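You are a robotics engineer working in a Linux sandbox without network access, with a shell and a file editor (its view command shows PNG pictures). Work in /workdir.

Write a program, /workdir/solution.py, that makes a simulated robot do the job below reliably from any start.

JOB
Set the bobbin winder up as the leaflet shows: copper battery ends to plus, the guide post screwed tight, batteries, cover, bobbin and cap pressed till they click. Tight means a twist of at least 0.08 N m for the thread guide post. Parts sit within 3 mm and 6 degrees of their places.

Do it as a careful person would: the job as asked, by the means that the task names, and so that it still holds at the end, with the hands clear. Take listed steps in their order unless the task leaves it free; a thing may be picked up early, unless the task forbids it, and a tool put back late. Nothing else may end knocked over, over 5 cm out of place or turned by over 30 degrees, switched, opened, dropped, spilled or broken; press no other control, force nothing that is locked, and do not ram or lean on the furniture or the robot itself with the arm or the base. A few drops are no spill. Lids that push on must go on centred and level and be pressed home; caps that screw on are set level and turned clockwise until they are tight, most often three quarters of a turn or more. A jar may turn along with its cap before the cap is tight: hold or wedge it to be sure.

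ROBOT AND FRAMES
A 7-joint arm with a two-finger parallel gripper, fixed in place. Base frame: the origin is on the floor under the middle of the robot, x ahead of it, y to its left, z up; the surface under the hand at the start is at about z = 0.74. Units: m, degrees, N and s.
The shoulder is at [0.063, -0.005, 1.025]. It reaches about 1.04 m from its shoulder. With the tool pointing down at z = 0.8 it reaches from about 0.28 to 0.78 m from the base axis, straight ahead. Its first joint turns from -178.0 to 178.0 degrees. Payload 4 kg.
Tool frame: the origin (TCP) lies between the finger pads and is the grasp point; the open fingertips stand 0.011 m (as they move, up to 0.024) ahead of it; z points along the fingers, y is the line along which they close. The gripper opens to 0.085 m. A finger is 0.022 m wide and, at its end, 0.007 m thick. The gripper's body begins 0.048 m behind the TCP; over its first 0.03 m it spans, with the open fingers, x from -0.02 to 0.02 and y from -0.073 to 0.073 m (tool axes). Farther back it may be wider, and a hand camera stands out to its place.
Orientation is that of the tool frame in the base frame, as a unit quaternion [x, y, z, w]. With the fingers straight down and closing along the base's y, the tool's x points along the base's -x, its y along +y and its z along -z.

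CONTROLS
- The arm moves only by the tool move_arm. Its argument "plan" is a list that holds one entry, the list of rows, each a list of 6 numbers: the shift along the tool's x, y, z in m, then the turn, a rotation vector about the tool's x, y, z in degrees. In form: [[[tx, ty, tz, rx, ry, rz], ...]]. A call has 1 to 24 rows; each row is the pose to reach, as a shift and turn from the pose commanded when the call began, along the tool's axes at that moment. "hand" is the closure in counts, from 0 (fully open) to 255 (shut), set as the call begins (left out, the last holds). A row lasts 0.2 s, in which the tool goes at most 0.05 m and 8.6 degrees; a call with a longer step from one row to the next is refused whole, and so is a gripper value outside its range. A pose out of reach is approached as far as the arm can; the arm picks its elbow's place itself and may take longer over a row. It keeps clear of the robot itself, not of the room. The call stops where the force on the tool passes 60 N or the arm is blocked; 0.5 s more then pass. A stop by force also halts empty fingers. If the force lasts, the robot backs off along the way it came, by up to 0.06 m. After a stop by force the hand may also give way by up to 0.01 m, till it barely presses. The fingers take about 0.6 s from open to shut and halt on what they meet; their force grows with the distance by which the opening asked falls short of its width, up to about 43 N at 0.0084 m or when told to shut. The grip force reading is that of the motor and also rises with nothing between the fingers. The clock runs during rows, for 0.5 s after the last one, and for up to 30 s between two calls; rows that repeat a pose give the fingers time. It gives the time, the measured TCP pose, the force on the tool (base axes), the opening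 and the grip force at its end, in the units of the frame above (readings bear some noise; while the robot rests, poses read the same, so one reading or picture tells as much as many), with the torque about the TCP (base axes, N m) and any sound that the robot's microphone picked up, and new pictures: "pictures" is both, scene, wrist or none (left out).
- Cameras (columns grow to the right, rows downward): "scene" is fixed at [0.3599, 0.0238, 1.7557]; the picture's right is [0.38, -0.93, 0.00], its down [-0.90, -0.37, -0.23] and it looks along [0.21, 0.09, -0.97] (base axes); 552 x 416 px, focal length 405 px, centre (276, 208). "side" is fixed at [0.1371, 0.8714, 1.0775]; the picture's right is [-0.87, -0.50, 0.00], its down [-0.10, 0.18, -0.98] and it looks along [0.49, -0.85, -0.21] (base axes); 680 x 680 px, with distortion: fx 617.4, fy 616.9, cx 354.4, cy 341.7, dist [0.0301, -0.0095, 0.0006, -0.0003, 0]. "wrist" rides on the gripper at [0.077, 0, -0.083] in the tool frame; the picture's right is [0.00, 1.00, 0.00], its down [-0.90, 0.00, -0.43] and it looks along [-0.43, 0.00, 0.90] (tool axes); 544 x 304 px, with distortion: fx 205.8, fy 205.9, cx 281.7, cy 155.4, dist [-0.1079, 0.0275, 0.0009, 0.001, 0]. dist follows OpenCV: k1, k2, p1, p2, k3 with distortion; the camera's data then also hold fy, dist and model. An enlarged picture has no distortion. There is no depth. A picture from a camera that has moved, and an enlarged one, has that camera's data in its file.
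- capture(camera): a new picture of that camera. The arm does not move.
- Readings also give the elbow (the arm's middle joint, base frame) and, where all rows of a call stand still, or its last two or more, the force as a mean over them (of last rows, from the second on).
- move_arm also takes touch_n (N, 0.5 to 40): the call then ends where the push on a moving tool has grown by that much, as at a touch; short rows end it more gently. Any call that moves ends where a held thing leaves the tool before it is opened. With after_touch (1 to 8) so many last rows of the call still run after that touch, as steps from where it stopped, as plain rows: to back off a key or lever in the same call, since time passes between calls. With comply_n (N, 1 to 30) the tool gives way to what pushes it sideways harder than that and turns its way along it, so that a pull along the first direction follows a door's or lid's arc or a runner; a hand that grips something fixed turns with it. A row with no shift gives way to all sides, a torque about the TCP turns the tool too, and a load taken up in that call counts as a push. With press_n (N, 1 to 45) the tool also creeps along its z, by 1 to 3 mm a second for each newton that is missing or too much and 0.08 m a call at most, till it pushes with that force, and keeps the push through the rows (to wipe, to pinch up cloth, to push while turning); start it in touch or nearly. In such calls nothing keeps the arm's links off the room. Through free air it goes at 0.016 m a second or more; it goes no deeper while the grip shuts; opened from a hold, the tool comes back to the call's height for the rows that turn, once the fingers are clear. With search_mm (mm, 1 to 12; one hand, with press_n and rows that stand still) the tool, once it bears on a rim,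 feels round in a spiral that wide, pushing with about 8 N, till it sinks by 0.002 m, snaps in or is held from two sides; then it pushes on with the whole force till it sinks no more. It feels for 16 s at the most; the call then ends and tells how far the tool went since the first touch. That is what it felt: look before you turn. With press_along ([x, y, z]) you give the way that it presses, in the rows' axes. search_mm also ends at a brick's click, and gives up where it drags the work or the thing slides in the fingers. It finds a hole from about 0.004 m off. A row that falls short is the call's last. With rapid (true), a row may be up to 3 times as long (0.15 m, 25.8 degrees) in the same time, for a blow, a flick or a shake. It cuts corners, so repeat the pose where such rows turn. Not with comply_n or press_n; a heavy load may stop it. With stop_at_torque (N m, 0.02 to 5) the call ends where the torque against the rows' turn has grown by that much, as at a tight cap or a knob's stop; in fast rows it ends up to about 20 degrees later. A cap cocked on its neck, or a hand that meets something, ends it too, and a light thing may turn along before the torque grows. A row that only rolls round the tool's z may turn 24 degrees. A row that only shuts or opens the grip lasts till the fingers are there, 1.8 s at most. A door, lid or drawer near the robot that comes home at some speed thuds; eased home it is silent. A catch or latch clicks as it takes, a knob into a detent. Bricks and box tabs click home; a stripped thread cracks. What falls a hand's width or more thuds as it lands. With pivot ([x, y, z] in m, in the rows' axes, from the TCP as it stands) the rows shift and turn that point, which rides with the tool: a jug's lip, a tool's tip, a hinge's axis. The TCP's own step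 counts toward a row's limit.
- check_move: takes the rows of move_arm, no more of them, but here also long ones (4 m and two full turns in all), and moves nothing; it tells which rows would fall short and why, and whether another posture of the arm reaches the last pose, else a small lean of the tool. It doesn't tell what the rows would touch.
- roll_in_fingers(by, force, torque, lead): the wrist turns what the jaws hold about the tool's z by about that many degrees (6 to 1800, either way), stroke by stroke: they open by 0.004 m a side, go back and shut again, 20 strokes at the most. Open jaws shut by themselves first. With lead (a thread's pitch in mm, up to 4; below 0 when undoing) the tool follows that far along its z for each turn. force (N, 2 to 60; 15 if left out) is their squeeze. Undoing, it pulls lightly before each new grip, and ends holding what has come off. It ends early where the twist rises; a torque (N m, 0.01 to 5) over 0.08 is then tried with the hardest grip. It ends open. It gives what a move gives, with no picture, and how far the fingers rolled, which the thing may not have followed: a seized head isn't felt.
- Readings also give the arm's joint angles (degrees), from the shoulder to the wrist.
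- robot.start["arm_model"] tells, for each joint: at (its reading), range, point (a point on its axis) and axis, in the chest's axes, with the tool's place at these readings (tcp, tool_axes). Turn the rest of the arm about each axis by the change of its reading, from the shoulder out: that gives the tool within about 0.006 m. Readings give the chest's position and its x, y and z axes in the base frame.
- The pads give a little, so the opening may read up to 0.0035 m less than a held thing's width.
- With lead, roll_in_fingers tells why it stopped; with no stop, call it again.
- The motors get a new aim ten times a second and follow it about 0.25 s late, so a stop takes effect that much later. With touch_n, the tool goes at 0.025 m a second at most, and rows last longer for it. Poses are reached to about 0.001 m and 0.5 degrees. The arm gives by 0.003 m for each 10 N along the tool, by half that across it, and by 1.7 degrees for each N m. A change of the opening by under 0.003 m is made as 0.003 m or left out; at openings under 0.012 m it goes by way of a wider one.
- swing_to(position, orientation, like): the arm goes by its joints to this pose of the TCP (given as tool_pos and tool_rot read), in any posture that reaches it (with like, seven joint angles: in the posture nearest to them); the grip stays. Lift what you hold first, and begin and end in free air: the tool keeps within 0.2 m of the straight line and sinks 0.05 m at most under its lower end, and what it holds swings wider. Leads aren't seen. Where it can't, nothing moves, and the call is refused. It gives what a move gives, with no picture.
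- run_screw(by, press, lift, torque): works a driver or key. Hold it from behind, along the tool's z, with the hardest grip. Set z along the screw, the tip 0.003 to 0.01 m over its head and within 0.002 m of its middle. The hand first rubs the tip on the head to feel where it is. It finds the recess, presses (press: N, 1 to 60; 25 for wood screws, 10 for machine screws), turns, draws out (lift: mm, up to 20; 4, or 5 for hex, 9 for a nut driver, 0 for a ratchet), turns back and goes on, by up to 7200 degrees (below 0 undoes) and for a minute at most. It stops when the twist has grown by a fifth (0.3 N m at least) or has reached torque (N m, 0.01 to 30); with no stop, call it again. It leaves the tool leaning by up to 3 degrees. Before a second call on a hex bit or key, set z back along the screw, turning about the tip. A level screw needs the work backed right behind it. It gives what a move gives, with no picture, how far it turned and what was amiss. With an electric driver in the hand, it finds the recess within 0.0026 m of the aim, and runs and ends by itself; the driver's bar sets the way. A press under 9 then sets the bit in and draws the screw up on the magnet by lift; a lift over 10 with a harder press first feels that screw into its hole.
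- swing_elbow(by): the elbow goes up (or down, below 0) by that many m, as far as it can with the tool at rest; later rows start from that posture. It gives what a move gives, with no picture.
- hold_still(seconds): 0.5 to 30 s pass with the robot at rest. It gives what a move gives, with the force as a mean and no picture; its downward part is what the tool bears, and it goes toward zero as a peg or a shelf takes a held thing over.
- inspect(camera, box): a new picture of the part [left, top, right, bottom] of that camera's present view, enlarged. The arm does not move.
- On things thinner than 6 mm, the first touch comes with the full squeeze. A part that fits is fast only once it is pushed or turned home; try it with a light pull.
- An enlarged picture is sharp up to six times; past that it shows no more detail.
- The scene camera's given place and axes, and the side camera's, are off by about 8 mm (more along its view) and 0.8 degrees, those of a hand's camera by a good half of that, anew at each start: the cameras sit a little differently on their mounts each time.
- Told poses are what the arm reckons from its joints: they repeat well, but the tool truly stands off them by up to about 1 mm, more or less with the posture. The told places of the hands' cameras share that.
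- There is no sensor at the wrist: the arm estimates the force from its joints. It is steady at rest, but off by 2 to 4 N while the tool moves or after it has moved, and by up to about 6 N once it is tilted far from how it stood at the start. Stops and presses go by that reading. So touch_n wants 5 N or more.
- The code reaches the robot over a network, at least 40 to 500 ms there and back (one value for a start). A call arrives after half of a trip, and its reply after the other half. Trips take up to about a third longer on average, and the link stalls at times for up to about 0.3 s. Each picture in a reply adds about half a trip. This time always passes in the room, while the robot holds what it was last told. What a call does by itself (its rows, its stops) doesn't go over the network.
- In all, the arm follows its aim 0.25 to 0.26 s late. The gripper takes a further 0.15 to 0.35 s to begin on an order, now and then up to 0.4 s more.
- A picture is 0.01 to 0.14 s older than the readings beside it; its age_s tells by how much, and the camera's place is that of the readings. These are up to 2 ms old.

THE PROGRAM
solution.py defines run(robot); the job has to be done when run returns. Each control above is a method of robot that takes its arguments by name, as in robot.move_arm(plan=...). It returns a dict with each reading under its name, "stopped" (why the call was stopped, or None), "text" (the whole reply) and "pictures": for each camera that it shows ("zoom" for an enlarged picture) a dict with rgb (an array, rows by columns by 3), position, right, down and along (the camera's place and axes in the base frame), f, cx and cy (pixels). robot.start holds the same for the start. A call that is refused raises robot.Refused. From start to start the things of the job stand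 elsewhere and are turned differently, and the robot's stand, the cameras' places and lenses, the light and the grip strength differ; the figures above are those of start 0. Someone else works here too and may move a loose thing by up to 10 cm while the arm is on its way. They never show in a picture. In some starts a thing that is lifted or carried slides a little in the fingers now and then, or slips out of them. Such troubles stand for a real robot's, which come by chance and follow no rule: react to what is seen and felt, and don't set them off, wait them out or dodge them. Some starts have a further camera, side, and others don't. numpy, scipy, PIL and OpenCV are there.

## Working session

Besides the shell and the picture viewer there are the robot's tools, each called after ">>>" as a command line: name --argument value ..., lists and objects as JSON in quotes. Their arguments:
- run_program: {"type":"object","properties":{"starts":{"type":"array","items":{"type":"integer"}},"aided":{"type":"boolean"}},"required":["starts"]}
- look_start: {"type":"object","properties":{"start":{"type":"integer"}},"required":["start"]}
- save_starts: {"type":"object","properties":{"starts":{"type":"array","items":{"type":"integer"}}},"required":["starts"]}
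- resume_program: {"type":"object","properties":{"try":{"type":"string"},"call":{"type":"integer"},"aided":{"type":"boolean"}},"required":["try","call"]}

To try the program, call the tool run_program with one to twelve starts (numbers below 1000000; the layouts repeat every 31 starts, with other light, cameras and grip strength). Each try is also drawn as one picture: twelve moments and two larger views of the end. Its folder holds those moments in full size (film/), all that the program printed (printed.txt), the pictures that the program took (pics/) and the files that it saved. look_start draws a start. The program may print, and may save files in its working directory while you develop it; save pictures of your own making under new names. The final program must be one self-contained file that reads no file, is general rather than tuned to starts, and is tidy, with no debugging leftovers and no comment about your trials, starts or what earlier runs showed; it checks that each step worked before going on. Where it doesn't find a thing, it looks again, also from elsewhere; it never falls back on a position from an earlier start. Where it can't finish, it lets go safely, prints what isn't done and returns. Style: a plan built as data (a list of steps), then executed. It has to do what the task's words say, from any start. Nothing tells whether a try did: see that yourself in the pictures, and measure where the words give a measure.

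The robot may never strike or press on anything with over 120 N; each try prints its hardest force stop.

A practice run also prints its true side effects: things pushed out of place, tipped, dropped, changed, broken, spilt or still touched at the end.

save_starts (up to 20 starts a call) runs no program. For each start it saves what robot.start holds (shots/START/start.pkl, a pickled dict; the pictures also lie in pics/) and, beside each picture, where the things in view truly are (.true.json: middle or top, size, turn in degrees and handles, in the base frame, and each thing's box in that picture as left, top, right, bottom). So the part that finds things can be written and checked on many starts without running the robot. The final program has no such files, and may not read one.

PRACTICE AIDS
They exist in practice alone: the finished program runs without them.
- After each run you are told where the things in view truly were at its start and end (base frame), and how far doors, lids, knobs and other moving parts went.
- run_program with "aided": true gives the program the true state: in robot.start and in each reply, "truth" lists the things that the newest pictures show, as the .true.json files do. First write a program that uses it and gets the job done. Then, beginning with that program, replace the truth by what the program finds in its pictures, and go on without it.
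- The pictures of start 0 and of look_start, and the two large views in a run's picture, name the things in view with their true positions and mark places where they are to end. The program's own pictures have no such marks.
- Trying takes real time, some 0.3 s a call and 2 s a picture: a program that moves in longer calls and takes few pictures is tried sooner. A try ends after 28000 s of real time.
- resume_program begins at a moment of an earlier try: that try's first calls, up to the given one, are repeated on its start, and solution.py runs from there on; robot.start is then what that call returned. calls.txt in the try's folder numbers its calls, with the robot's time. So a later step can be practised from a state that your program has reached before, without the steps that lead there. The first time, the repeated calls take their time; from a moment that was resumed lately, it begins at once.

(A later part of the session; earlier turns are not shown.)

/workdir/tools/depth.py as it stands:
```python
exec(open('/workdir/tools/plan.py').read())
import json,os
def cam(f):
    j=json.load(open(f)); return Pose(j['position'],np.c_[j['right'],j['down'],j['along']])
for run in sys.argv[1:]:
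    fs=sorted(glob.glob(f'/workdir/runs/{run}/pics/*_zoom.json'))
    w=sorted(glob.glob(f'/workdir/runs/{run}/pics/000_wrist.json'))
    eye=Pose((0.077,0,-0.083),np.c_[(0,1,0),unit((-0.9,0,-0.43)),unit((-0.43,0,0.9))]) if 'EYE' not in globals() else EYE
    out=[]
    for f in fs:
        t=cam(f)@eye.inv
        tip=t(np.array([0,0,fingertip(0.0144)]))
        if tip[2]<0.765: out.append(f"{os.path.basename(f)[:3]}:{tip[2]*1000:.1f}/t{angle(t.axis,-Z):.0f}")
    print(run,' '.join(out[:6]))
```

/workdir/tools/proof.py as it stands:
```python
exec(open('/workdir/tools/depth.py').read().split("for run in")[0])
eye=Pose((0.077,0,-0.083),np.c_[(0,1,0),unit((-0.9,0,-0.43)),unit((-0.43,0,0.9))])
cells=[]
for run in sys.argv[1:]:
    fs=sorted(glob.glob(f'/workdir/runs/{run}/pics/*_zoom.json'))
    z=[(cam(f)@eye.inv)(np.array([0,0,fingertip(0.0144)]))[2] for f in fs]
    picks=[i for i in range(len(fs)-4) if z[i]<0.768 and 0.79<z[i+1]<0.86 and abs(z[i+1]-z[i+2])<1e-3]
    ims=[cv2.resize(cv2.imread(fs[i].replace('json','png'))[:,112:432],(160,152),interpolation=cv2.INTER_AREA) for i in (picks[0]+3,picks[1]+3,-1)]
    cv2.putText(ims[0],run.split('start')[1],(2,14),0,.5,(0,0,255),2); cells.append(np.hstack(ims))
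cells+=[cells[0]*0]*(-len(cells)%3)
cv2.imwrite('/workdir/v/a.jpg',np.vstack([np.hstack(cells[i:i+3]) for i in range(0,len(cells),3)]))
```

View /workdir/v/a.jpg

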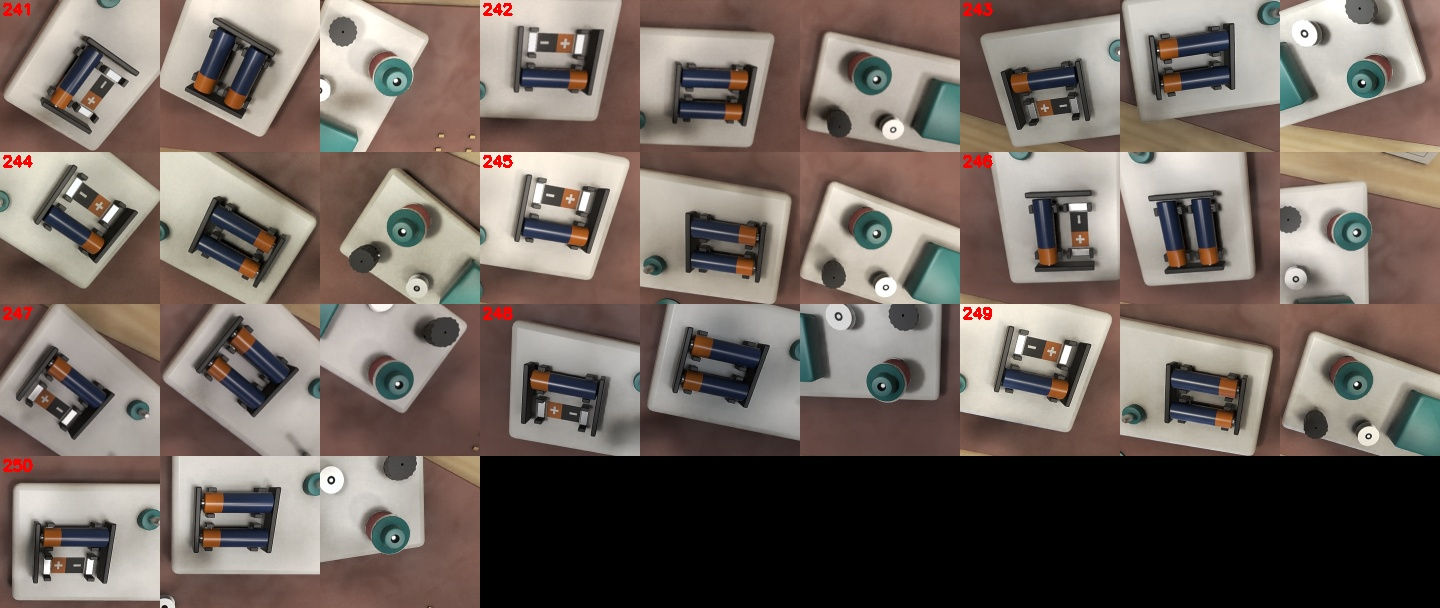

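>>> run_program --starts '[251,252,253,254,255,256,257,258,259,260,261]' --aided false

```text
start 251: the program ran to its end; ended at 642 s after 348 calls; force stops 0; side effects: none; picture: runs/056_start251/film.png
truly, at the start (base frame, m): bobbin winder middle [0.55, 0.086, 0.791], turned 50.0 degrees; winding spool middle [0.533, 0.383, 0.755], turned -10.0 degrees; battery middle [0.513, -0.12, 0.756], turned -90.0 degrees; battery middle [0.563, -0.12, 0.756], turned -90.0 degrees; battery cover middle [0.444, -0.119, 0.758], turned -33.0 degrees; thread guide post middle [0.497, 0.245, 0.76], turned -177.0 degrees; empty bobbin middle [0.717, 0.271, 0.75], turned -114.0 degrees; spool cap middle [0.73, 0.14, 0.748], turned -18.0 degrees
truly, at the end (base frame, m): bobbin winder middle [0.55, 0.087, 0.791], turned 51.0 degrees; winding spool middle [0.499, 0.063, 0.8], turned -27.0 degrees; battery middle [0.569, 0.133, 0.79], turned 51.0 degrees; battery middle [0.589, 0.117, 0.79], turned 51.0 degrees; battery cover middle [0.579, 0.125, 0.791], turned 51.0 degrees; thread guide post middle [0.528, 0.019, 0.798], turned 94.0 degrees; empty bobbin middle [0.561, 0.062, 0.793], turned -165.0 degrees; spool cap middle [0.499, 0.062, 0.83], turned -4.0 degrees; bobbin winder board middle [0.587, 0.071, 0.746], turned -90.0 degrees
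press the cap on: the cap was not gripped as planned
All steps are done.

start 252: the program ran to its end; ended at 535 s after 290 calls; force stops 0; side effects: none; picture: runs/056_start252/film.png
truly, at the start (base frame, m): bobbin winder middle [0.546, 0.077, 0.791], turned -17.0 degrees; winding spool middle [0.673, 0.422, 0.761], turned 161.0 degrees; battery middle [0.513, -0.07, 0.756], turned -90.0 degrees; battery middle [0.563, -0.07, 0.756], turned -90.0 degrees; battery cover middle [0.682, -0.055, 0.761], turned -77.0 degrees; thread guide post middle [0.711, 0.082, 0.757], turned -25.0 degrees; empty bobbin middle [0.681, 0.317, 0.755], turned -170.0 degrees; spool cap middle [0.555, 0.183, 0.757], turned 90.0 degrees
truly, at the end (base frame, m): bobbin winder middle [0.547, 0.077, 0.791], turned -16.0 degrees; winding spool middle [0.504, 0.114, 0.8], turned -170.0 degrees; battery middle [0.59, 0.053, 0.79], turned -16.0 degrees; battery middle [0.597, 0.078, 0.79], turned -16.0 degrees; battery cover middle [0.593, 0.065, 0.791], turned -16.0 degrees; thread guide post middle [0.476, 0.071, 0.798], turned 99.0 degrees; empty bobbin middle [0.528, 0.057, 0.793], turned 180.0 degrees; spool cap middle [0.503, 0.115, 0.83], turned 80.0 degrees; bobbin winder board middle [0.587, 0.12, 0.746], turned -90.0 degrees
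All steps are done.

start 253: the program ran to its end; ended at 661 s after 327 calls; force stops 0; side effects: none; picture: runs/056_start253/film.png
truly, at the start (base frame, m): bobbin winder middle [0.565, 0.2, 0.791], turned -90.0 degrees; winding spool middle [0.469, 0.396, 0.77], turned -126.0 degrees; battery middle [0.51, 0.011, 0.756], turned -90.0 degrees; battery middle [0.56, 0.01, 0.756], turned -90.0 degrees; battery cover middle [0.682, 0.046, 0.761], turned 132.0 degrees; thread guide post middle [0.723, 0.238, 0.751], turned 17.0 degrees; empty bobbin middle [0.475, 0.117, 0.755], turned 77.0 degrees; spool cap middle [0.426, 0.16, 0.748], turned 30.0 degrees; bobbin winder board middle [0.585, 0.2, 0.746], turned -90.0 degrees
truly, at the end (base frame, m): bobbin winder middle [0.566, 0.2, 0.791], turned -90.0 degrees; winding spool middle [0.591, 0.251, 0.8], turned -139.0 degrees; battery middle [0.555, 0.152, 0.79], turned -90.0 degrees; battery middle [0.58, 0.152, 0.79], turned -91.0 degrees; battery cover middle [0.568, 0.152, 0.791], turned -90.0 degrees; thread guide post middle [0.54, 0.266, 0.798], turned 166.0 degrees; empty bobbin middle [0.542, 0.212, 0.793], turned 135.0 degrees; spool cap middle [0.59, 0.252, 0.83], turned 51.0 degrees; bobbin winder board middle [0.586, 0.2, 0.746], turned -90.0 degrees; bobbin winder leaflet middle [0.855, 0.37, 0.873], turned -88.0 degrees
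screw the guide post tight: the part has slipped out of the fingers
press the cap on: the part has slipped out of the fingers
All steps are done.

start 254: the program ran to its end; ended at 664 s after 319 calls; force stops 0; side effects: none; picture: runs/056_start254/film.png
truly, at the start (base frame, m): bobbin winder middle [0.601, 0.128, 0.791], turned 178.0 degrees; winding spool middle [0.661, 0.481, 0.755], turned -171.0 degrees; battery middle [0.513, -0.02, 0.756], turned -90.0 degrees; battery middle [0.563, -0.02, 0.756], turned -90.0 degrees; battery cover middle [0.512, 0.259, 0.761], turned 71.0 degrees; thread guide post middle [0.441, 0.248, 0.751], turned -168.0 degrees; empty bobbin middle [0.433, 0.12, 0.746], turned 54.0 degrees; spool cap middle [0.712, 0.235, 0.755], turned 10.0 degrees; bobbin winder board middle [0.587, 0.17, 0.746], turned -90.0 degrees
truly, at the end (base frame, m): bobbin winder middle [0.601, 0.128, 0.791], turned 178.0 degrees; winding spool middle [0.653, 0.103, 0.8], turned 29.0 degrees; battery middle [0.553, 0.115, 0.79], turned 178.0 degrees; battery middle [0.554, 0.141, 0.791], turned 178.0 degrees; battery cover middle [0.553, 0.128, 0.791], turned -2.0 degrees; thread guide post middle [0.668, 0.152, 0.798], turned -99.0 degrees; empty bobbin middle [0.614, 0.152, 0.793], turned 47.0 degrees; spool cap middle [0.653, 0.103, 0.83], turned -49.0 degrees; bobbin winder board middle [0.587, 0.17, 0.746], turned -90.0 degrees; bobbin winder leaflet middle [0.877, 0.31, 0.873], turned -94.0 degrees
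All steps are done.

start 255: the program ran to its end; ended at 736 s after 371 calls; force stops 0; side effects: none; picture: runs/056_start255/film.png
truly, at the start (base frame, m): bobbin winder middle [0.691, 0.169, 0.791], turned 132.0 degrees; winding spool middle [0.804, 0.407, 0.755], turned 90.0 degrees; battery middle [0.592, -0.033, 0.756], turned -88.0 degrees; battery middle [0.642, -0.031, 0.756], turned -88.0 degrees; battery cover middle [0.491, -0.036, 0.752], turned 6.0 degrees; thread guide post middle [0.695, 0.314, 0.76], turned -67.0 degrees; empty bobbin middle [0.477, 0.278, 0.746], turned -142.0 degrees; spool cap middle [0.553, 0.168, 0.757], turned -55.0 degrees; bobbin winder board middle [0.658, 0.16, 0.746], turned -88.0 degrees
truly, at the end (base frame, m): bobbin winder middle [0.692, 0.168, 0.791], turned 132.0 degrees; winding spool middle [0.71, 0.114, 0.8], turned -159.0 degrees; battery middle [0.649, 0.194, 0.79], turned 133.0 degrees; battery middle [0.668, 0.211, 0.79], turned 132.0 degrees; battery cover middle [0.658, 0.203, 0.791], turned -48.0 degrees; thread guide post middle [0.756, 0.137, 0.798], turned 49.0 degrees; empty bobbin middle [0.718, 0.176, 0.793], turned 179.0 degrees; spool cap middle [0.709, 0.114, 0.83], turned -56.0 degrees; bobbin winder board middle [0.659, 0.16, 0.746], turned -88.0 degrees; bobbin winder leaflet middle [0.92, 0.291, 0.873], turned -92.0 degrees
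All steps are done.

start 256: the program ran to its end; ended at 533 s after 300 calls; force stops 0; side effects: none; picture: runs/056_start256/film.png
truly, at the start (base frame, m): bobbin winder middle [0.638, 0.023, 0.791], turned 7.0 degrees; winding spool middle [0.425, 0.313, 0.755], turned 103.0 degrees; battery middle [0.518, -0.113, 0.756], turned -90.0 degrees; battery middle [0.568, -0.113, 0.756], turned -90.0 degrees; battery cover middle [0.482, -0.023, 0.761], turned -156.0 degrees; thread guide post middle [0.695, 0.149, 0.76], turned -44.0 degrees; empty bobbin middle [0.443, 0.178, 0.746], turned -103.0 degrees; spool cap middle [0.597, 0.144, 0.757], turned -179.0 degrees
truly, at the end (base frame, m): bobbin winder middle [0.638, 0.023, 0.791], turned 6.0 degrees; winding spool middle [0.584, 0.042, 0.8], turned 137.0 degrees; battery middle [0.684, 0.043, 0.79], turned 6.0 degrees; battery middle [0.687, 0.017, 0.79], turned 6.0 degrees; battery cover middle [0.686, 0.03, 0.791], turned -174.0 degrees; thread guide post middle [0.575, -0.01, 0.798], turned 89.0 degrees; empty bobbin middle [0.629, -0.002, 0.793], turned -111.0 degrees; spool cap middle [0.584, 0.041, 0.83], turned -179.0 degrees; bobbin winder board middle [0.591, 0.077, 0.746], turned -90.0 degrees; bobbin winder leaflet middle [0.864, 0.178, 0.873], turned -90.0 degrees
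press the cap on: the cap was not gripped as planned
All steps are done.

start 257: the program ran to its end; ended at 555 s after 324 calls; force stops 0; side effects: none; picture: runs/056_start257/film.png
truly, at the start (base frame, m): bobbin winder middle [0.665, 0.123, 0.791], turned 39.0 degrees; winding spool middle [0.764, 0.303, 0.77], turned 167.0 degrees; battery middle [0.569, -0.059, 0.756], turned -92.0 degrees; battery middle [0.619, -0.061, 0.756], turned -92.0 degrees; battery cover middle [0.612, -0.162, 0.758], turned 50.0 degrees; thread guide post middle [0.489, 0.043, 0.751], turned -96.0 degrees; empty bobbin middle [0.544, 0.377, 0.755], turned 88.0 degrees; spool cap middle [0.705, 0.464, 0.748], turned 25.0 degrees; bobbin winder board middle [0.651, 0.128, 0.746], turned -92.0 degrees
truly, at the end (base frame, m): bobbin winder middle [0.666, 0.124, 0.791], turned 39.0 degrees; winding spool middle [0.61, 0.111, 0.8], turned 129.0 degrees; battery middle [0.694, 0.165, 0.79], turned 39.0 degrees; battery middle [0.71, 0.145, 0.79], turned 39.0 degrees; battery cover middle [0.702, 0.155, 0.791], turned 39.0 degrees; thread guide post middle [0.63, 0.062, 0.798], turned -116.0 degrees; empty bobbin middle [0.671, 0.097, 0.793], turned 116.0 degrees; spool cap middle [0.61, 0.11, 0.83], turned -44.0 degrees; bobbin winder board middle [0.651, 0.128, 0.746], turned -92.0 degrees
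All steps are done.

start 258: the program ran to its end; ended at 546 s after 286 calls; force stops 0; side effects: none; picture: runs/056_start258/film.png
truly, at the start (base frame, m): bobbin winder middle [0.598, 0.199, 0.791], turned -91.0 degrees; winding spool middle [0.704, 0.052, 0.77], turned -50.0 degrees; battery middle [0.54, 0.011, 0.756], turned -91.0 degrees; battery middle [0.59, 0.01, 0.756], turned -91.0 degrees; battery cover middle [0.498, 0.118, 0.761], turned -78.0 degrees; thread guide post middle [0.702, 0.368, 0.76], turned -142.0 degrees; empty bobbin middle [0.522, 0.434, 0.755], turned -70.0 degrees; spool cap middle [0.775, 0.321, 0.748], turned 166.0 degrees; bobbin winder board middle [0.618, 0.199, 0.746], turned -91.0 degrees
truly, at the end (base frame, m): bobbin winder middle [0.598, 0.2, 0.791], turned -91.0 degrees; winding spool middle [0.623, 0.251, 0.8], turned -22.0 degrees; battery middle [0.586, 0.152, 0.79], turned -91.0 degrees; battery middle [0.612, 0.151, 0.79], turned -91.0 degrees; battery cover middle [0.599, 0.152, 0.791], turned -91.0 degrees; thread guide post middle [0.573, 0.266, 0.798], turned -67.0 degrees; empty bobbin middle [0.574, 0.212, 0.793], turned -72.0 degrees; spool cap middle [0.623, 0.251, 0.83], turned 166.0 degrees; bobbin winder board middle [0.618, 0.199, 0.746], turned -91.0 degrees; bobbin winder leaflet middle [0.923, 0.294, 0.873], turned -94.0 degrees
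All steps are done.

start 259: the program ran to its end; ended at 611 s after 307 calls; force stops 0; side effects: none; picture: runs/056_start259/film.png
truly, at the start (base frame, m): bobbin winder middle [0.679, 0.156, 0.791], turned 149.0 degrees; winding spool middle [0.519, 0.29, 0.77], turned 155.0 degrees; battery middle [0.57, -0.063, 0.756], turned -87.0 degrees; battery middle [0.619, -0.06, 0.756], turned -87.0 degrees; battery cover middle [0.489, 0.007, 0.757], turned 177.0 degrees; thread guide post middle [0.716, 0.433, 0.751], turned 52.0 degrees; empty bobbin middle [0.511, 0.335, 0.755], turned 8.0 degrees; spool cap middle [0.533, 0.17, 0.757], turned 179.0 degrees; bobbin winder board middle [0.633, 0.131, 0.746], turned -87.0 degrees
truly, at the end (base frame, m): bobbin winder middle [0.68, 0.156, 0.791], turned 149.0 degrees; winding spool middle [0.711, 0.109, 0.8], turned 136.0 degrees; battery middle [0.631, 0.168, 0.791], turned 149.0 degrees; battery middle [0.644, 0.19, 0.791], turned 149.0 degrees; battery cover middle [0.637, 0.179, 0.791], turned 149.0 degrees; thread guide post middle [0.75, 0.145, 0.798], turned -148.0 degrees; empty bobbin middle [0.702, 0.171, 0.793], turned -46.0 degrees; spool cap middle [0.712, 0.109, 0.83], turned 172.0 degrees; bobbin winder board middle [0.633, 0.131, 0.746], turned -87.0 degrees; bobbin winder leaflet middle [0.921, 0.257, 0.873], turned -89.0 degrees
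All steps are done.

start 260: the program ran to its end; ended at 533 s after 282 calls; force stops 0; side effects: none; picture: runs/056_start260/film.png
truly, at the start (base frame, m): bobbin winder middle [0.652, 0.178, 0.791], turned 41.0 degrees; winding spool middle [0.571, 0.388, 0.77], turned 68.0 degrees; battery middle [0.552, -0.002, 0.756], turned -95.0 degrees; battery middle [0.601, -0.006, 0.756], turned -95.0 degrees; battery cover middle [0.699, 0.018, 0.761], turned -156.0 degrees; thread guide post middle [0.463, 0.338, 0.751], turned -167.0 degrees; empty bobbin middle [0.621, 0.314, 0.755], turned 17.0 degrees; spool cap middle [0.491, 0.224, 0.748], turned 64.0 degrees; teal t-shirt middle [0.847, -0.221, 0.768], its own corners (two of the hem, then the upper outer ends) [[0.784, -0.202, 0.742], [0.813, -0.29, 0.742], [0.843, -0.317, 0.741], [0.803, -0.138, 0.741]], the middle of its top edge [0.947, -0.242, 0.742], 20% lying open
truly, at the end (base frame, m): bobbin winder middle [0.653, 0.178, 0.791], turned 42.0 degrees; winding spool middle [0.598, 0.162, 0.8], turned 51.0 degrees; battery middle [0.679, 0.221, 0.79], turned 42.0 degrees; battery middle [0.696, 0.202, 0.79], turned 41.0 degrees; battery cover middle [0.687, 0.211, 0.791], turned -138.0 degrees; thread guide post middle [0.621, 0.115, 0.798], turned -111.0 degrees; empty bobbin middle [0.66, 0.152, 0.793], turned 27.0 degrees; spool cap middle [0.598, 0.162, 0.83], turned 34.0 degrees; bobbin winder board middle [0.641, 0.181, 0.746], turned -95.0 degrees; bobbin winder leaflet middle [0.912, 0.362, 0.873], turned -86.0 degrees
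press the cover on: the fingers met something on the way to the cover
All steps are done.

start 261: the program ran to its end; ended at 582 s after 270 calls; force stops 0; side effects: none; picture: runs/056_start261/film.png
truly, at the start (base frame, m): bobbin winder middle [0.534, 0.12, 0.791], turned -64.0 degrees; winding spool middle [0.672, 0.123, 0.77], turned -149.0 degrees; battery middle [0.524, -0.051, 0.756], turned -86.0 degrees; battery middle [0.574, -0.047, 0.756], turned -86.0 degrees; battery cover middle [0.713, -0.082, 0.761], turned 176.0 degrees; thread guide post middle [0.653, 0.051, 0.76], turned 73.0 degrees; empty bobbin middle [0.639, 0.264, 0.755], turned 17.0 degrees; spool cap middle [0.654, 0.388, 0.757], turned 79.0 degrees; bobbin winder board middle [0.584, 0.144, 0.746], turned -86.0 degrees; teal t-shirt middle [0.797, -0.271, 0.768], its own corners (two of the hem, then the upper outer ends) [[0.734, -0.253, 0.742], [0.763, -0.34, 0.742], [0.793, -0.367, 0.741], [0.753, -0.188, 0.741]], the middle of its top edge [0.897, -0.292, 0.742], 20% lying open
truly, at the end (base frame, m): bobbin winder middle [0.533, 0.121, 0.791], turned -64.0 degrees; winding spool middle [0.531, 0.178, 0.8], turned -137.0 degrees; battery middle [0.568, 0.084, 0.79], turned -64.0 degrees; battery middle [0.545, 0.073, 0.79], turned -64.0 degrees; battery cover middle [0.557, 0.078, 0.791], turned 116.0 degrees; thread guide post middle [0.481, 0.168, 0.798], turned 124.0 degrees; empty bobbin middle [0.507, 0.121, 0.793], turned -32.0 degrees; spool cap middle [0.532, 0.178, 0.83], turned 70.0 degrees; bobbin winder board middle [0.584, 0.144, 0.746], turned -86.0 degrees; bobbin winder leaflet middle [0.872, 0.283, 0.873], turned -82.0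 degrees
All steps are done.
```

```bash
cd /workdir; python3 tools/proof.py $(cd runs; ls -d 056_start*); cp v/a.jpg v/b.jpg; cat tools/mont.py; head -5 runs/056_start251/calls.txt; ls runs/056_start251/pics | tail -40 | grep png; grep -n "hand" runs/056_start251/calls.txt | tail -14 | cut -c1-160
```

```text
import sys,glob,cv2,numpy as np,os
run,lo,hi=sys.argv[1],int(sys.argv[2]),int(sys.argv[3])
ims=[]
for f in sorted(glob.glob(f'/workdir/runs/{run}/pics/*_zoom.png')):
    n=int(os.path.basename(f).split('_')[0])
    if lo<=n<=hi:
        im=cv2.imread(f); im=cv2.resize(im[:,72:472],(240,182),interpolation=cv2.INTER_AREA); cv2.putText(im,str(n),(2,14),0,.5,(0,255,255),1); ims.append(im)
k=6; ims+=[ims[0]*0]*(-len(ims)%k)
cv2.imwrite('/workdir/v/a.jpg',np.vstack([np.hstack(ims[i:i+k]) for i in range(0,len(ims),k)]))
1 1.2 s move_arm
2 8.7 s swing_to
3 8.8 s inspect
4 10.6 s move_arm
5 10.7 s inspect
332_zoom.png
335_zoom.png
336_zoom.png
344_zoom.png
346_zoom.png
348_zoom.png
350_zoom.png
353_zoom.png
360_zoom.png
362_zoom.png
365_zoom.png
366_zoom.png
368_zoom.png
370_zoom.png
373_zoom.png
377_zoom.png
380_zoom.png
381_zoom.png
391_zoom.png
393_zoom.png
```

View /workdir/v/b.jpg

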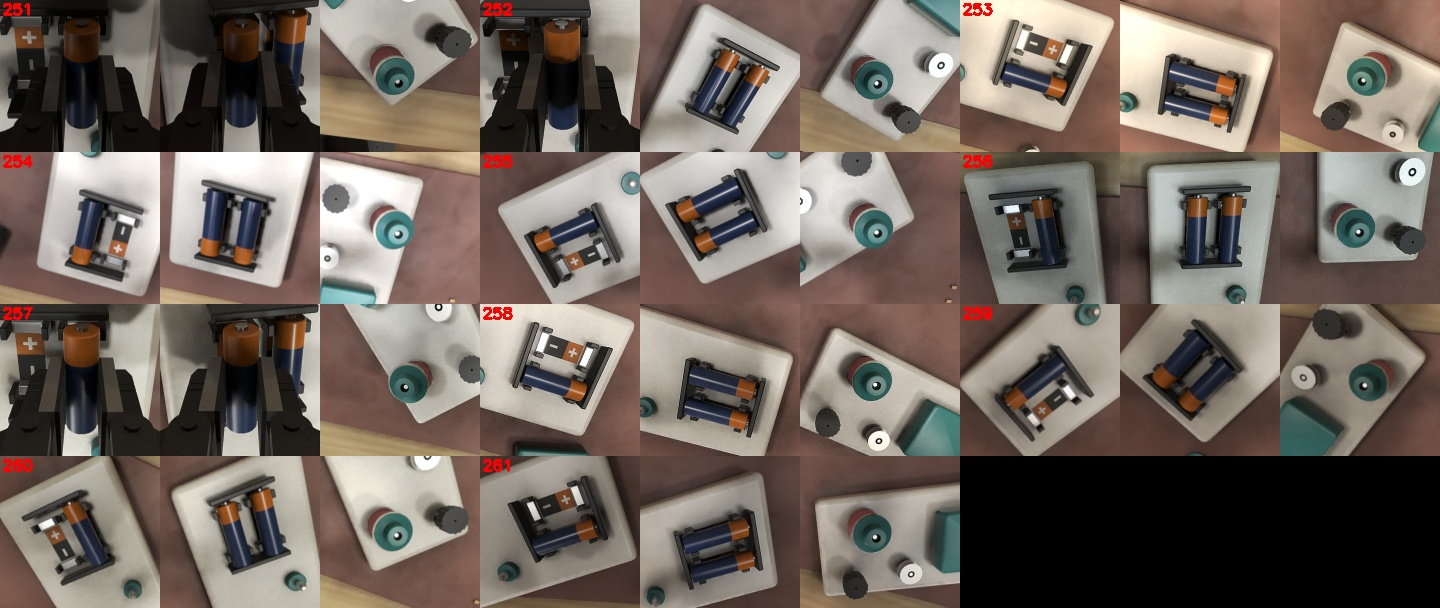

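```bash
cd /workdir; python3 tools/mont.py 056_start251 336 381; cp v/a.jpg /tmp/m1.jpg; ls runs/056_start256/pics | grep png | tail -22 | tr '\n' ' '; n=$(ls runs/056_start256/pics | grep zoom.png | tail -18 | head -1 | cut -d_ -f1); python3 tools/mont.py 056_start256 $n 999; python3 -c "
import cv2,numpy as np
cv2.imwrite('v/a.jpg',np.vstack([cv2.imread('/tmp/m1.jpg'),cv2.imread('v/a.jpg')]))"
```

```text
274_zoom.png 277_zoom.png 281_zoom.png 285_zoom.png 286_zoom.png 293_zoom.png 295_zoom.png 297_zoom.png 299_zoom.png 303_zoom.png 310_zoom.png 312_zoom.png 314_zoom.png 315_zoom.png 318_zoom.png 320_zoom.png 323_zoom.png 327_zoom.png 330_zoom.png 331_zoom.png 340_zoom.png 342_zoom.png 
```

View /workdir/v/a.jpg

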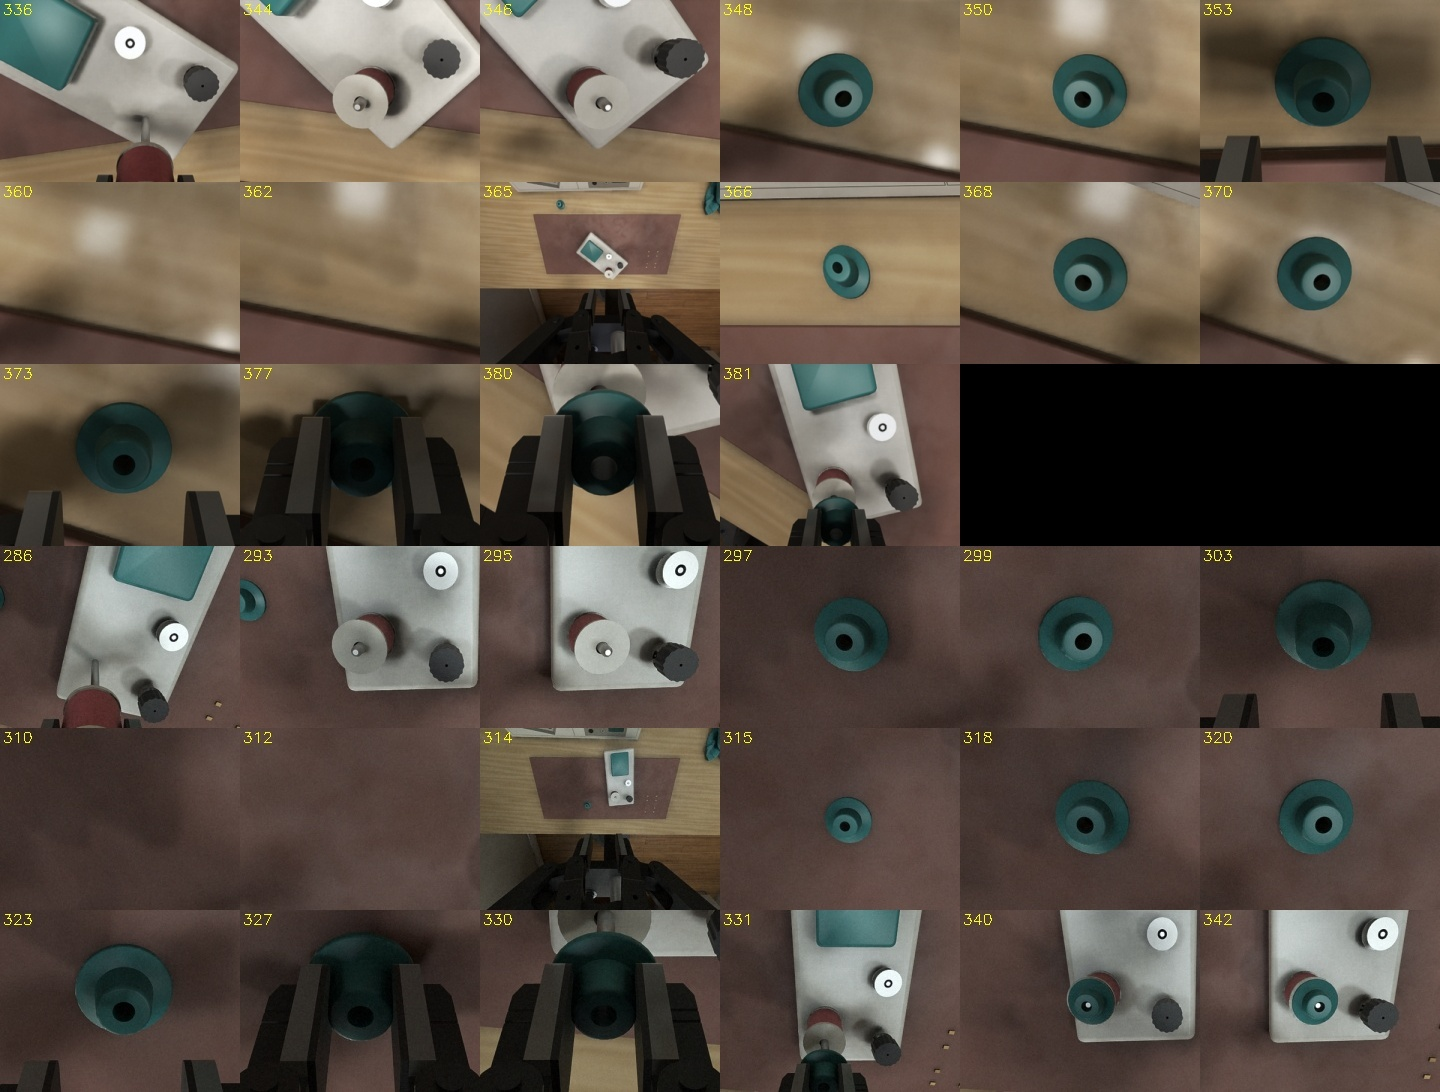

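```bash
cd /workdir; python3 tools/mont.py 056_start260 150 200; cp v/a.jpg /tmp/m1.jpg; python3 tools/mont.py 056_start253 178 235; python3 -c "
import cv2,numpy as np
cv2.imwrite('v/a.jpg',np.vstack([cv2.imread('/tmp/m1.jpg'),cv2.imread('v/a.jpg')]))"
```

```text
(no output)
```

View /workdir/v/a.jpg

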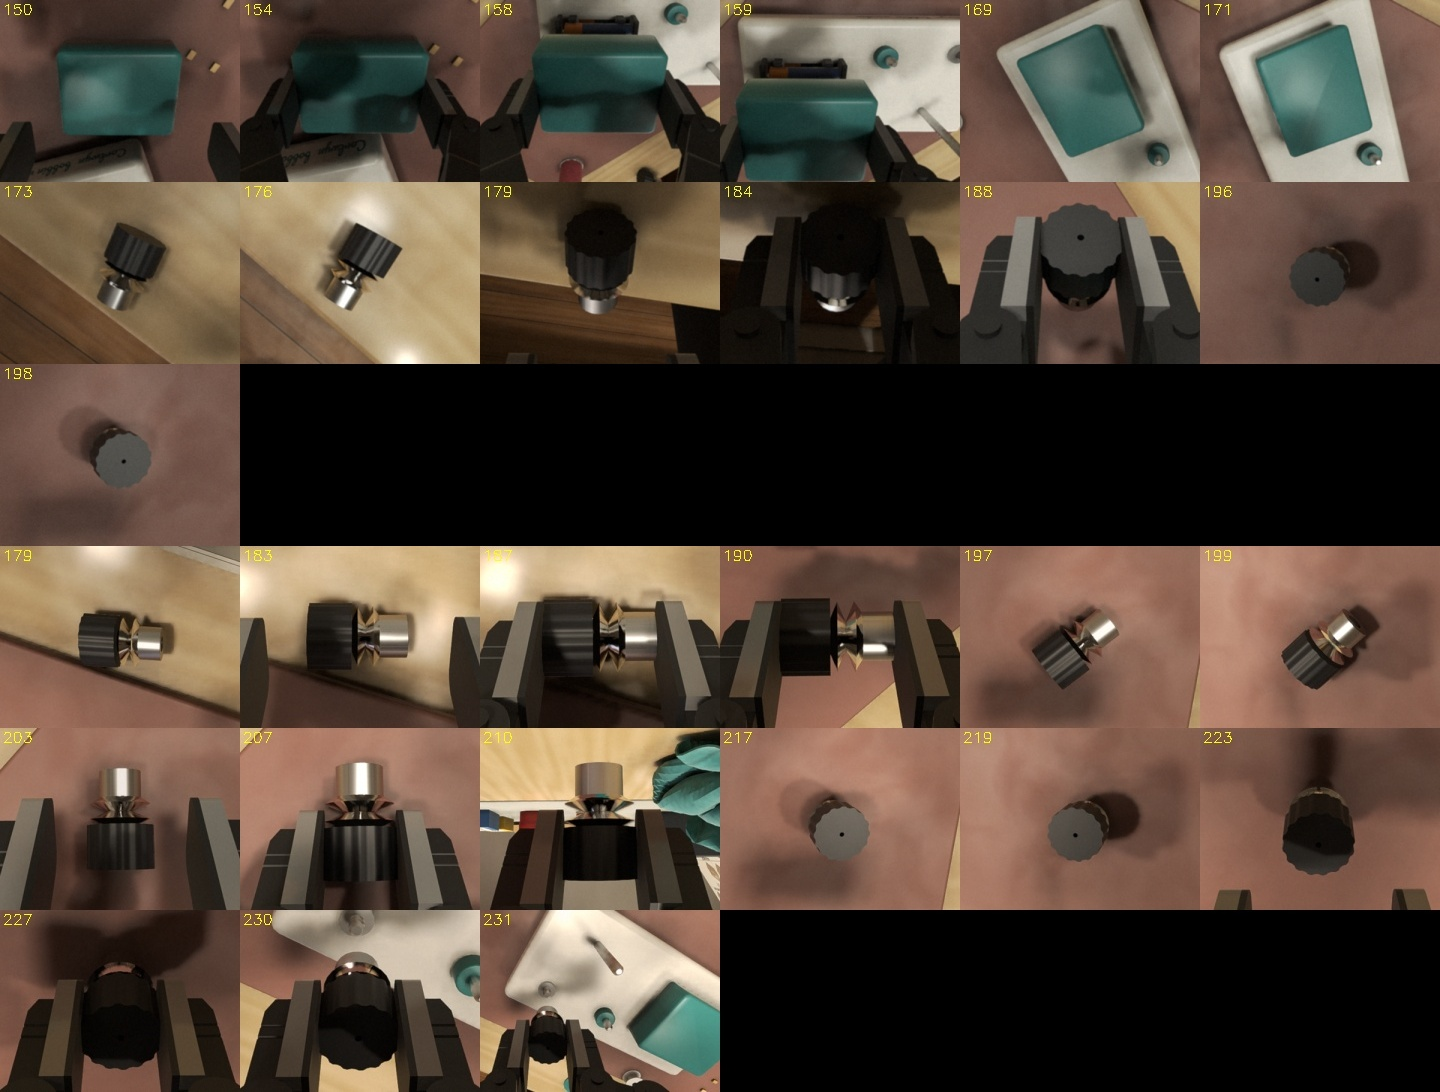

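>>> run_program --starts '[262,263,264,265,266,267,268,269,270,271]' --aided false

```text
start 262: the program ran to its end; ended at 574 s after 265 calls; force stops 0; side effects: none; picture: runs/057_start262/film.png
truly, at the start (base frame, m): bobbin winder middle [0.514, 0.251, 0.791], turned -90.0 degrees; winding spool middle [0.378, 0.385, 0.761], turned -105.0 degrees; battery middle [0.46, 0.061, 0.756], turned -90.0 degrees; battery middle [0.51, 0.061, 0.756], turned -90.0 degrees; battery cover middle [0.634, 0.249, 0.761], turned 79.0 degrees; thread guide post middle [0.362, 0.062, 0.751], turned 101.0 degrees; empty bobbin middle [0.67, 0.347, 0.746], turned -2.0 degrees; spool cap middle [0.572, 0.388, 0.757], turned -150.0 degrees; bobbin winder board middle [0.534, 0.251, 0.746], turned -90.0 degrees
truly, at the end (base frame, m): bobbin winder middle [0.514, 0.251, 0.791], turned -90.0 degrees; winding spool middle [0.539, 0.302, 0.8], turned -126.0 degrees; battery middle [0.529, 0.203, 0.79], turned -90.0 degrees; battery middle [0.504, 0.203, 0.79], turned -90.0 degrees; battery cover middle [0.516, 0.203, 0.791], turned 90.0 degrees; thread guide post middle [0.489, 0.317, 0.798], turned -76.0 degrees; empty bobbin middle [0.491, 0.263, 0.793], turned 86.0 degrees; spool cap middle [0.539, 0.303, 0.83], turned -153.0 degrees; bobbin winder board middle [0.534, 0.251, 0.746], turned -90.0 degrees; bobbin winder leaflet middle [0.8, 0.345, 0.873], turned -91.0 degrees
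All steps are done.

start 263: the program ran to its end; ended at 517 s after 325 calls; force stops 0; side effects: none; picture: runs/057_start263/film.png
truly, at the start (base frame, m): bobbin winder middle [0.581, 0.179, 0.791], turned 23.0 degrees; winding spool middle [0.641, 0.44, 0.77], turned 84.0 degrees; battery middle [0.495, 0.024, 0.756], turned -90.0 degrees; battery middle [0.545, 0.024, 0.756], turned -90.0 degrees; battery cover middle [0.692, -0.035, 0.759], turned 19.0 degrees; thread guide post middle [0.368, 0.242, 0.751], turned -74.0 degrees; empty bobbin middle [0.644, 0.398, 0.755], turned 105.0 degrees; spool cap middle [0.388, 0.429, 0.748], turned 6.0 degrees; bobbin winder board middle [0.568, 0.214, 0.746], turned -90.0 degrees
truly, at the end (base frame, m): bobbin winder middle [0.581, 0.178, 0.791], turned 23.0 degrees; winding spool middle [0.524, 0.18, 0.8], turned 86.0 degrees; battery middle [0.629, 0.187, 0.79], turned 23.0 degrees; battery middle [0.619, 0.211, 0.79], turned 24.0 degrees; battery cover middle [0.624, 0.199, 0.791], turned 23.0 degrees; thread guide post middle [0.53, 0.129, 0.798], turned -67.0 degrees; empty bobbin middle [0.579, 0.152, 0.793], turned 42.0 degrees; spool cap middle [0.523, 0.18, 0.83], turned -19.0 degrees; bobbin winder board middle [0.568, 0.214, 0.746], turned -90.0 degrees; bobbin winder leaflet middle [0.824, 0.367, 0.873], turned -87.0 degrees
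All steps are done.

start 264: the program ran to its end; ended at 535 s after 328 calls; force stops 0; side effects: none; picture: runs/057_start264/film.png
truly, at the start (base frame, m): bobbin winder middle [0.634, 0.188, 0.791], turned -173.0 degrees; winding spool middle [0.667, 0.027, 0.77], turned 2.0 degrees; battery middle [0.52, -0.008, 0.756], turned -93.0 degrees; battery middle [0.57, -0.01, 0.756], turned -93.0 degrees; battery cover middle [0.595, -0.1, 0.759], turned -179.0 degrees; thread guide post middle [0.436, 0.447, 0.751], turned -35.0 degrees; empty bobbin middle [0.602, 0.286, 0.755], turned 175.0 degrees; spool cap middle [0.43, 0.14, 0.748], turned 134.0 degrees; bobbin winder board middle [0.603, 0.179, 0.746], turned -93.0 degrees
truly, at the end (base frame, m): bobbin winder middle [0.635, 0.189, 0.791], turned -173.0 degrees; winding spool middle [0.69, 0.171, 0.8], turned 19.0 degrees; battery middle [0.589, 0.169, 0.79], turned -173.0 degrees; battery middle [0.586, 0.194, 0.79], turned -174.0 degrees; battery cover middle [0.587, 0.181, 0.791], turned -173.0 degrees; thread guide post middle [0.697, 0.223, 0.798], turned 155.0 degrees; empty bobbin middle [0.644, 0.214, 0.793], turned 167.0 degrees; spool cap middle [0.689, 0.171, 0.83], turned 135.0 degrees; bobbin winder board middle [0.603, 0.179, 0.746], turned -93.0 degrees; bobbin winder leaflet middle [0.867, 0.29, 0.873], turned -94.0 degrees
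All steps are done.

start 265: the program ran to its end; ended at 507 s after 276 calls; force stops 0; side effects: none; picture: runs/057_start265/film.png
truly, at the start (base frame, m): bobbin winder middle [0.402, 0.481, 0.791], turned 62.0 degrees; winding spool middle [0.494, 0.278, 0.761], turned -13.0 degrees; battery middle [0.594, 0.376, 0.756], turned -2.0 degrees; battery middle [0.596, 0.426, 0.756], turned -2.0 degrees; battery cover middle [0.607, 0.302, 0.757], turned 30.0 degrees; thread guide post middle [0.213, 0.275, 0.751], turned 3.0 degrees; empty bobbin middle [0.209, 0.57, 0.755], turned 28.0 degrees; spool cap middle [0.263, 0.371, 0.757], turned 29.0 degrees; bobbin winder board middle [0.407, 0.457, 0.746], turned -2.0 degrees
truly, at the end (base frame, m): bobbin winder middle [0.402, 0.48, 0.791], turned 62.0 degrees; winding spool middle [0.356, 0.445, 0.8], turned 6.0 degrees; battery middle [0.411, 0.529, 0.79], turned 62.0 degrees; battery middle [0.434, 0.517, 0.79], turned 62.0 degrees; battery cover middle [0.423, 0.523, 0.791], turned 62.0 degrees; thread guide post middle [0.393, 0.41, 0.798], turned -62.0 degrees; empty bobbin middle [0.417, 0.458, 0.793], turned 11.0 degrees; spool cap middle [0.356, 0.446, 0.83], turned 39.0 degrees; bobbin winder board middle [0.407, 0.457, 0.746], turned -2.0 degrees; bobbin winder leaflet middle [0.281, 0.729, 0.873], turned 0.0 degrees
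All steps are done.

start 266: the program ran to its end; ended at 624 s after 313 calls; force stops 0; side effects: none; picture: runs/057_start266/film.png
truly, at the start (base frame, m): bobbin winder middle [0.592, 0.06, 0.791], turned 80.0 degrees; winding spool middle [0.479, 0.13, 0.761], turned -62.0 degrees; battery middle [0.564, -0.128, 0.756], turned -91.0 degrees; battery middle [0.614, -0.129, 0.756], turned -91.0 degrees; battery cover middle [0.725, -0.055, 0.761], turned 133.0 degrees; thread guide post middle [0.517, -0.102, 0.76], turned 63.0 degrees; empty bobbin middle [0.733, 0.016, 0.755], turned 122.0 degrees; spool cap middle [0.573, 0.253, 0.757], turned -80.0 degrees; bobbin winder board middle [0.641, 0.061, 0.746], turned -91.0 degrees
truly, at the end (base frame, m): bobbin winder middle [0.591, 0.06, 0.791], turned 79.0 degrees; winding spool middle [0.557, 0.014, 0.8], turned -70.0 degrees; battery middle [0.586, 0.11, 0.79], turned 79.0 degrees; battery middle [0.611, 0.106, 0.79], turned 79.0 degrees; battery cover middle [0.598, 0.108, 0.791], turned -101.0 degrees; thread guide post middle [0.604, -0.009, 0.798], turned -32.0 degrees; empty bobbin middle [0.612, 0.044, 0.793], turned 177.0 degrees; spool cap middle [0.557, 0.014, 0.83], turned -108.0 degrees; bobbin winder board middle [0.641, 0.061, 0.746], turned -91.0 degrees
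screw the guide post tight: the post is not on its seat
All steps are done.

start 267: the program ran to its end; ended at 505 s after 281 calls; force stops 0; side effects: none; picture: runs/057_start267/film.png
truly, at the start (base frame, m): bobbin winder middle [0.649, 0.138, 0.791], turned 156.0 degrees; winding spool middle [0.691, -0.002, 0.77], turned 165.0 degrees; battery middle [0.553, -0.007, 0.756], turned -93.0 degrees; battery middle [0.603, -0.009, 0.756], turned -93.0 degrees; battery cover middle [0.479, 0.065, 0.757], turned 114.0 degrees; thread guide post middle [0.582, 0.393, 0.76], turned 20.0 degrees; empty bobbin middle [0.712, 0.446, 0.755], turned -145.0 degrees; spool cap middle [0.562, 0.451, 0.757], turned 0.0 degrees; teal t-shirt middle [0.847, -0.271, 0.768], its own corners (two of the hem, then the upper outer ends) [[0.784, -0.252, 0.742], [0.813, -0.34, 0.742], [0.843, -0.367, 0.741], [0.803, -0.188, 0.741]], the middle of its top edge [0.947, -0.292, 0.742], 20% lying open
truly, at the end (base frame, m): bobbin winder middle [0.649, 0.138, 0.791], turned 156.0 degrees; winding spool middle [0.687, 0.095, 0.8], turned 169.0 degrees; battery middle [0.599, 0.144, 0.79], turned 156.0 degrees; battery middle [0.61, 0.168, 0.79], turned 156.0 degrees; battery cover middle [0.605, 0.156, 0.791], turned 156.0 degrees; thread guide post middle [0.72, 0.136, 0.798], turned 154.0 degrees; empty bobbin middle [0.67, 0.156, 0.793], turned -176.0 degrees; spool cap middle [0.687, 0.096, 0.83], turned -91.0 degrees; bobbin winder board middle [0.636, 0.18, 0.746], turned -93.0 degrees; bobbin winder leaflet middle [0.926, 0.317, 0.873], turned -93.0 degrees
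press the cap on: the part has slipped out of the fingers
All steps are done.

start 268: the program ran to its end; ended at 526 s after 297 calls; force stops 0; side effects: none; picture: runs/057_start268/film.png
truly, at the start (base frame, m): bobbin winder middle [0.477, 0.164, 0.79], turned 169.0 degrees; winding spool middle [0.686, 0.315, 0.761], turned 10.0 degrees; battery middle [0.463, 0.03, 0.756], turned -90.0 degrees; battery middle [0.513, 0.03, 0.756], turned -90.0 degrees; battery cover middle [0.391, -0.021, 0.757], turned -91.0 degrees; thread guide post middle [0.619, 0.401, 0.76], turned 7.0 degrees; empty bobbin middle [0.605, 0.327, 0.755], turned -84.0 degrees; spool cap middle [0.445, 0.325, 0.757], turned -37.0 degrees; bobbin winder board middle [0.537, 0.22, 0.746], turned -90.0 degrees
truly, at the end (base frame, m): bobbin winder middle [0.479, 0.163, 0.79], turned 170.0 degrees; winding spool middle [0.526, 0.131, 0.8], turned 4.0 degrees; battery middle [0.429, 0.157, 0.788], turned 170.0 degrees; battery middle [0.434, 0.183, 0.788], turned 170.0 degrees; battery cover middle [0.431, 0.17, 0.79], turned -9.0 degrees; thread guide post middle [0.548, 0.177, 0.798], turned -64.0 degrees; empty bobbin middle [0.495, 0.185, 0.792], turned -88.0 degrees; spool cap middle [0.525, 0.131, 0.83], turned -55.0 degrees; bobbin winder board middle [0.537, 0.22, 0.746], turned -90.0 degrees
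press the first battery in, copper end to plus: the part has slipped out of the fingers
All steps are done.

start 269: the program ran to its end; ended at 525 s after 285 calls; force stops 0; side effects: none; picture: runs/057_start269/film.png
truly, at the start (base frame, m): bobbin winder middle [0.707, 0.107, 0.791], turned 25.0 degrees; winding spool middle [0.518, 0.105, 0.761], turned 130.0 degrees; battery middle [0.611, -0.091, 0.756], turned -89.0 degrees; battery middle [0.661, -0.09, 0.756], turned -89.0 degrees; battery cover middle [0.736, -0.164, 0.761], turned -126.0 degrees; thread guide post middle [0.724, -0.024, 0.76], turned -148.0 degrees; empty bobbin middle [0.784, 0.251, 0.755], turned 173.0 degrees; spool cap middle [0.559, 0.451, 0.748], turned -123.0 degrees
truly, at the end (base frame, m): bobbin winder middle [0.708, 0.107, 0.791], turned 25.0 degrees; winding spool middle [0.651, 0.106, 0.8], turned 127.0 degrees; battery middle [0.745, 0.141, 0.79], turned 25.0 degrees; battery middle [0.756, 0.117, 0.79], turned 25.0 degrees; battery cover middle [0.751, 0.129, 0.791], turned -155.0 degrees; thread guide post middle [0.659, 0.056, 0.798], turned 82.0 degrees; empty bobbin middle [0.707, 0.08, 0.793], turned 164.0 degrees; spool cap middle [0.651, 0.107, 0.83], turned -148.0 degrees; bobbin winder board middle [0.683, 0.101, 0.746], turned -89.0 degrees; bobbin winder leaflet middle [0.96, 0.236, 0.873], turned -99.0 degrees
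All steps are done.

start 270: the program ran to its end; ended at 510 s after 271 calls; force stops 0; side effects: none; picture: runs/057_start270/film.png
truly, at the start (base frame, m): bobbin winder middle [0.67, 0.061, 0.791], turned -90.0 degrees; winding spool middle [0.575, 0.103, 0.77], turned -52.0 degrees; battery middle [0.616, -0.129, 0.756], turned -90.0 degrees; battery middle [0.666, -0.129, 0.756], turned -90.0 degrees; battery cover middle [0.519, -0.042, 0.752], turned 84.0 degrees; thread guide post middle [0.588, 0.363, 0.751], turned 74.0 degrees; empty bobbin middle [0.52, 0.139, 0.746], turned 29.0 degrees; spool cap middle [0.769, 0.171, 0.757], turned -113.0 degrees
truly, at the end (base frame, m): bobbin winder middle [0.67, 0.061, 0.791], turned -90.0 degrees; winding spool middle [0.694, 0.113, 0.8], turned -47.0 degrees; battery middle [0.685, 0.013, 0.79], turned -90.0 degrees; battery middle [0.66, 0.013, 0.79], turned -90.0 degrees; battery cover middle [0.672, 0.013, 0.791], turned 90.0 degrees; thread guide post middle [0.644, 0.127, 0.798], turned -107.0 degrees; empty bobbin middle [0.646, 0.073, 0.793], turned -36.0 degrees; spool cap middle [0.694, 0.113, 0.83], turned -99.0 degrees; bobbin winder board middle [0.69, 0.061, 0.746], turned -90.0 degrees; bobbin winder leaflet middle [0.927, 0.218, 0.873], turned -90.0 degrees
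All steps are done.

start 271: the program ran to its end; ended at 768 s after 335 calls; force stops 0; side effects: none; picture: runs/057_start271/film.png
truly, at the start (base frame, m): bobbin winder middle [0.694, 0.095, 0.791], turned 172.0 degrees; winding spool middle [0.601, 0.452, 0.761], turned 169.0 degrees; battery middle [0.594, -0.044, 0.756], turned -89.0 degrees; battery middle [0.644, -0.044, 0.756], turned -89.0 degrees; battery cover middle [0.778, 0.259, 0.761], turned 0.0 degrees; thread guide post middle [0.54, 0.147, 0.756], turned 153.0 degrees; empty bobbin middle [0.703, 0.249, 0.755], turned -148.0 degrees; spool cap middle [0.683, 0.333, 0.757], turned 158.0 degrees; bobbin winder board middle [0.665, 0.147, 0.746], turned -89.0 degrees
truly, at the end (base frame, m): bobbin winder middle [0.695, 0.095, 0.791], turned 172.0 degrees; winding spool middle [0.743, 0.063, 0.8], turned 138.0 degrees; battery middle [0.645, 0.087, 0.791], turned 171.0 degrees; battery middle [0.649, 0.113, 0.79], turned 172.0 degrees; battery cover middle [0.647, 0.1, 0.791], turned -8.0 degrees; thread guide post middle [0.764, 0.111, 0.798], turned 129.0 degrees; empty bobbin middle [0.71, 0.117, 0.793], turned -171.0 degrees; spool cap middle [0.743, 0.064, 0.83], turned 141.0 degrees; bobbin winder board middle [0.666, 0.147, 0.746], turned -89.0 degrees; bobbin winder leaflet middle [0.942, 0.213, 0.873], turned -88.0 degrees
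All steps are done.
```

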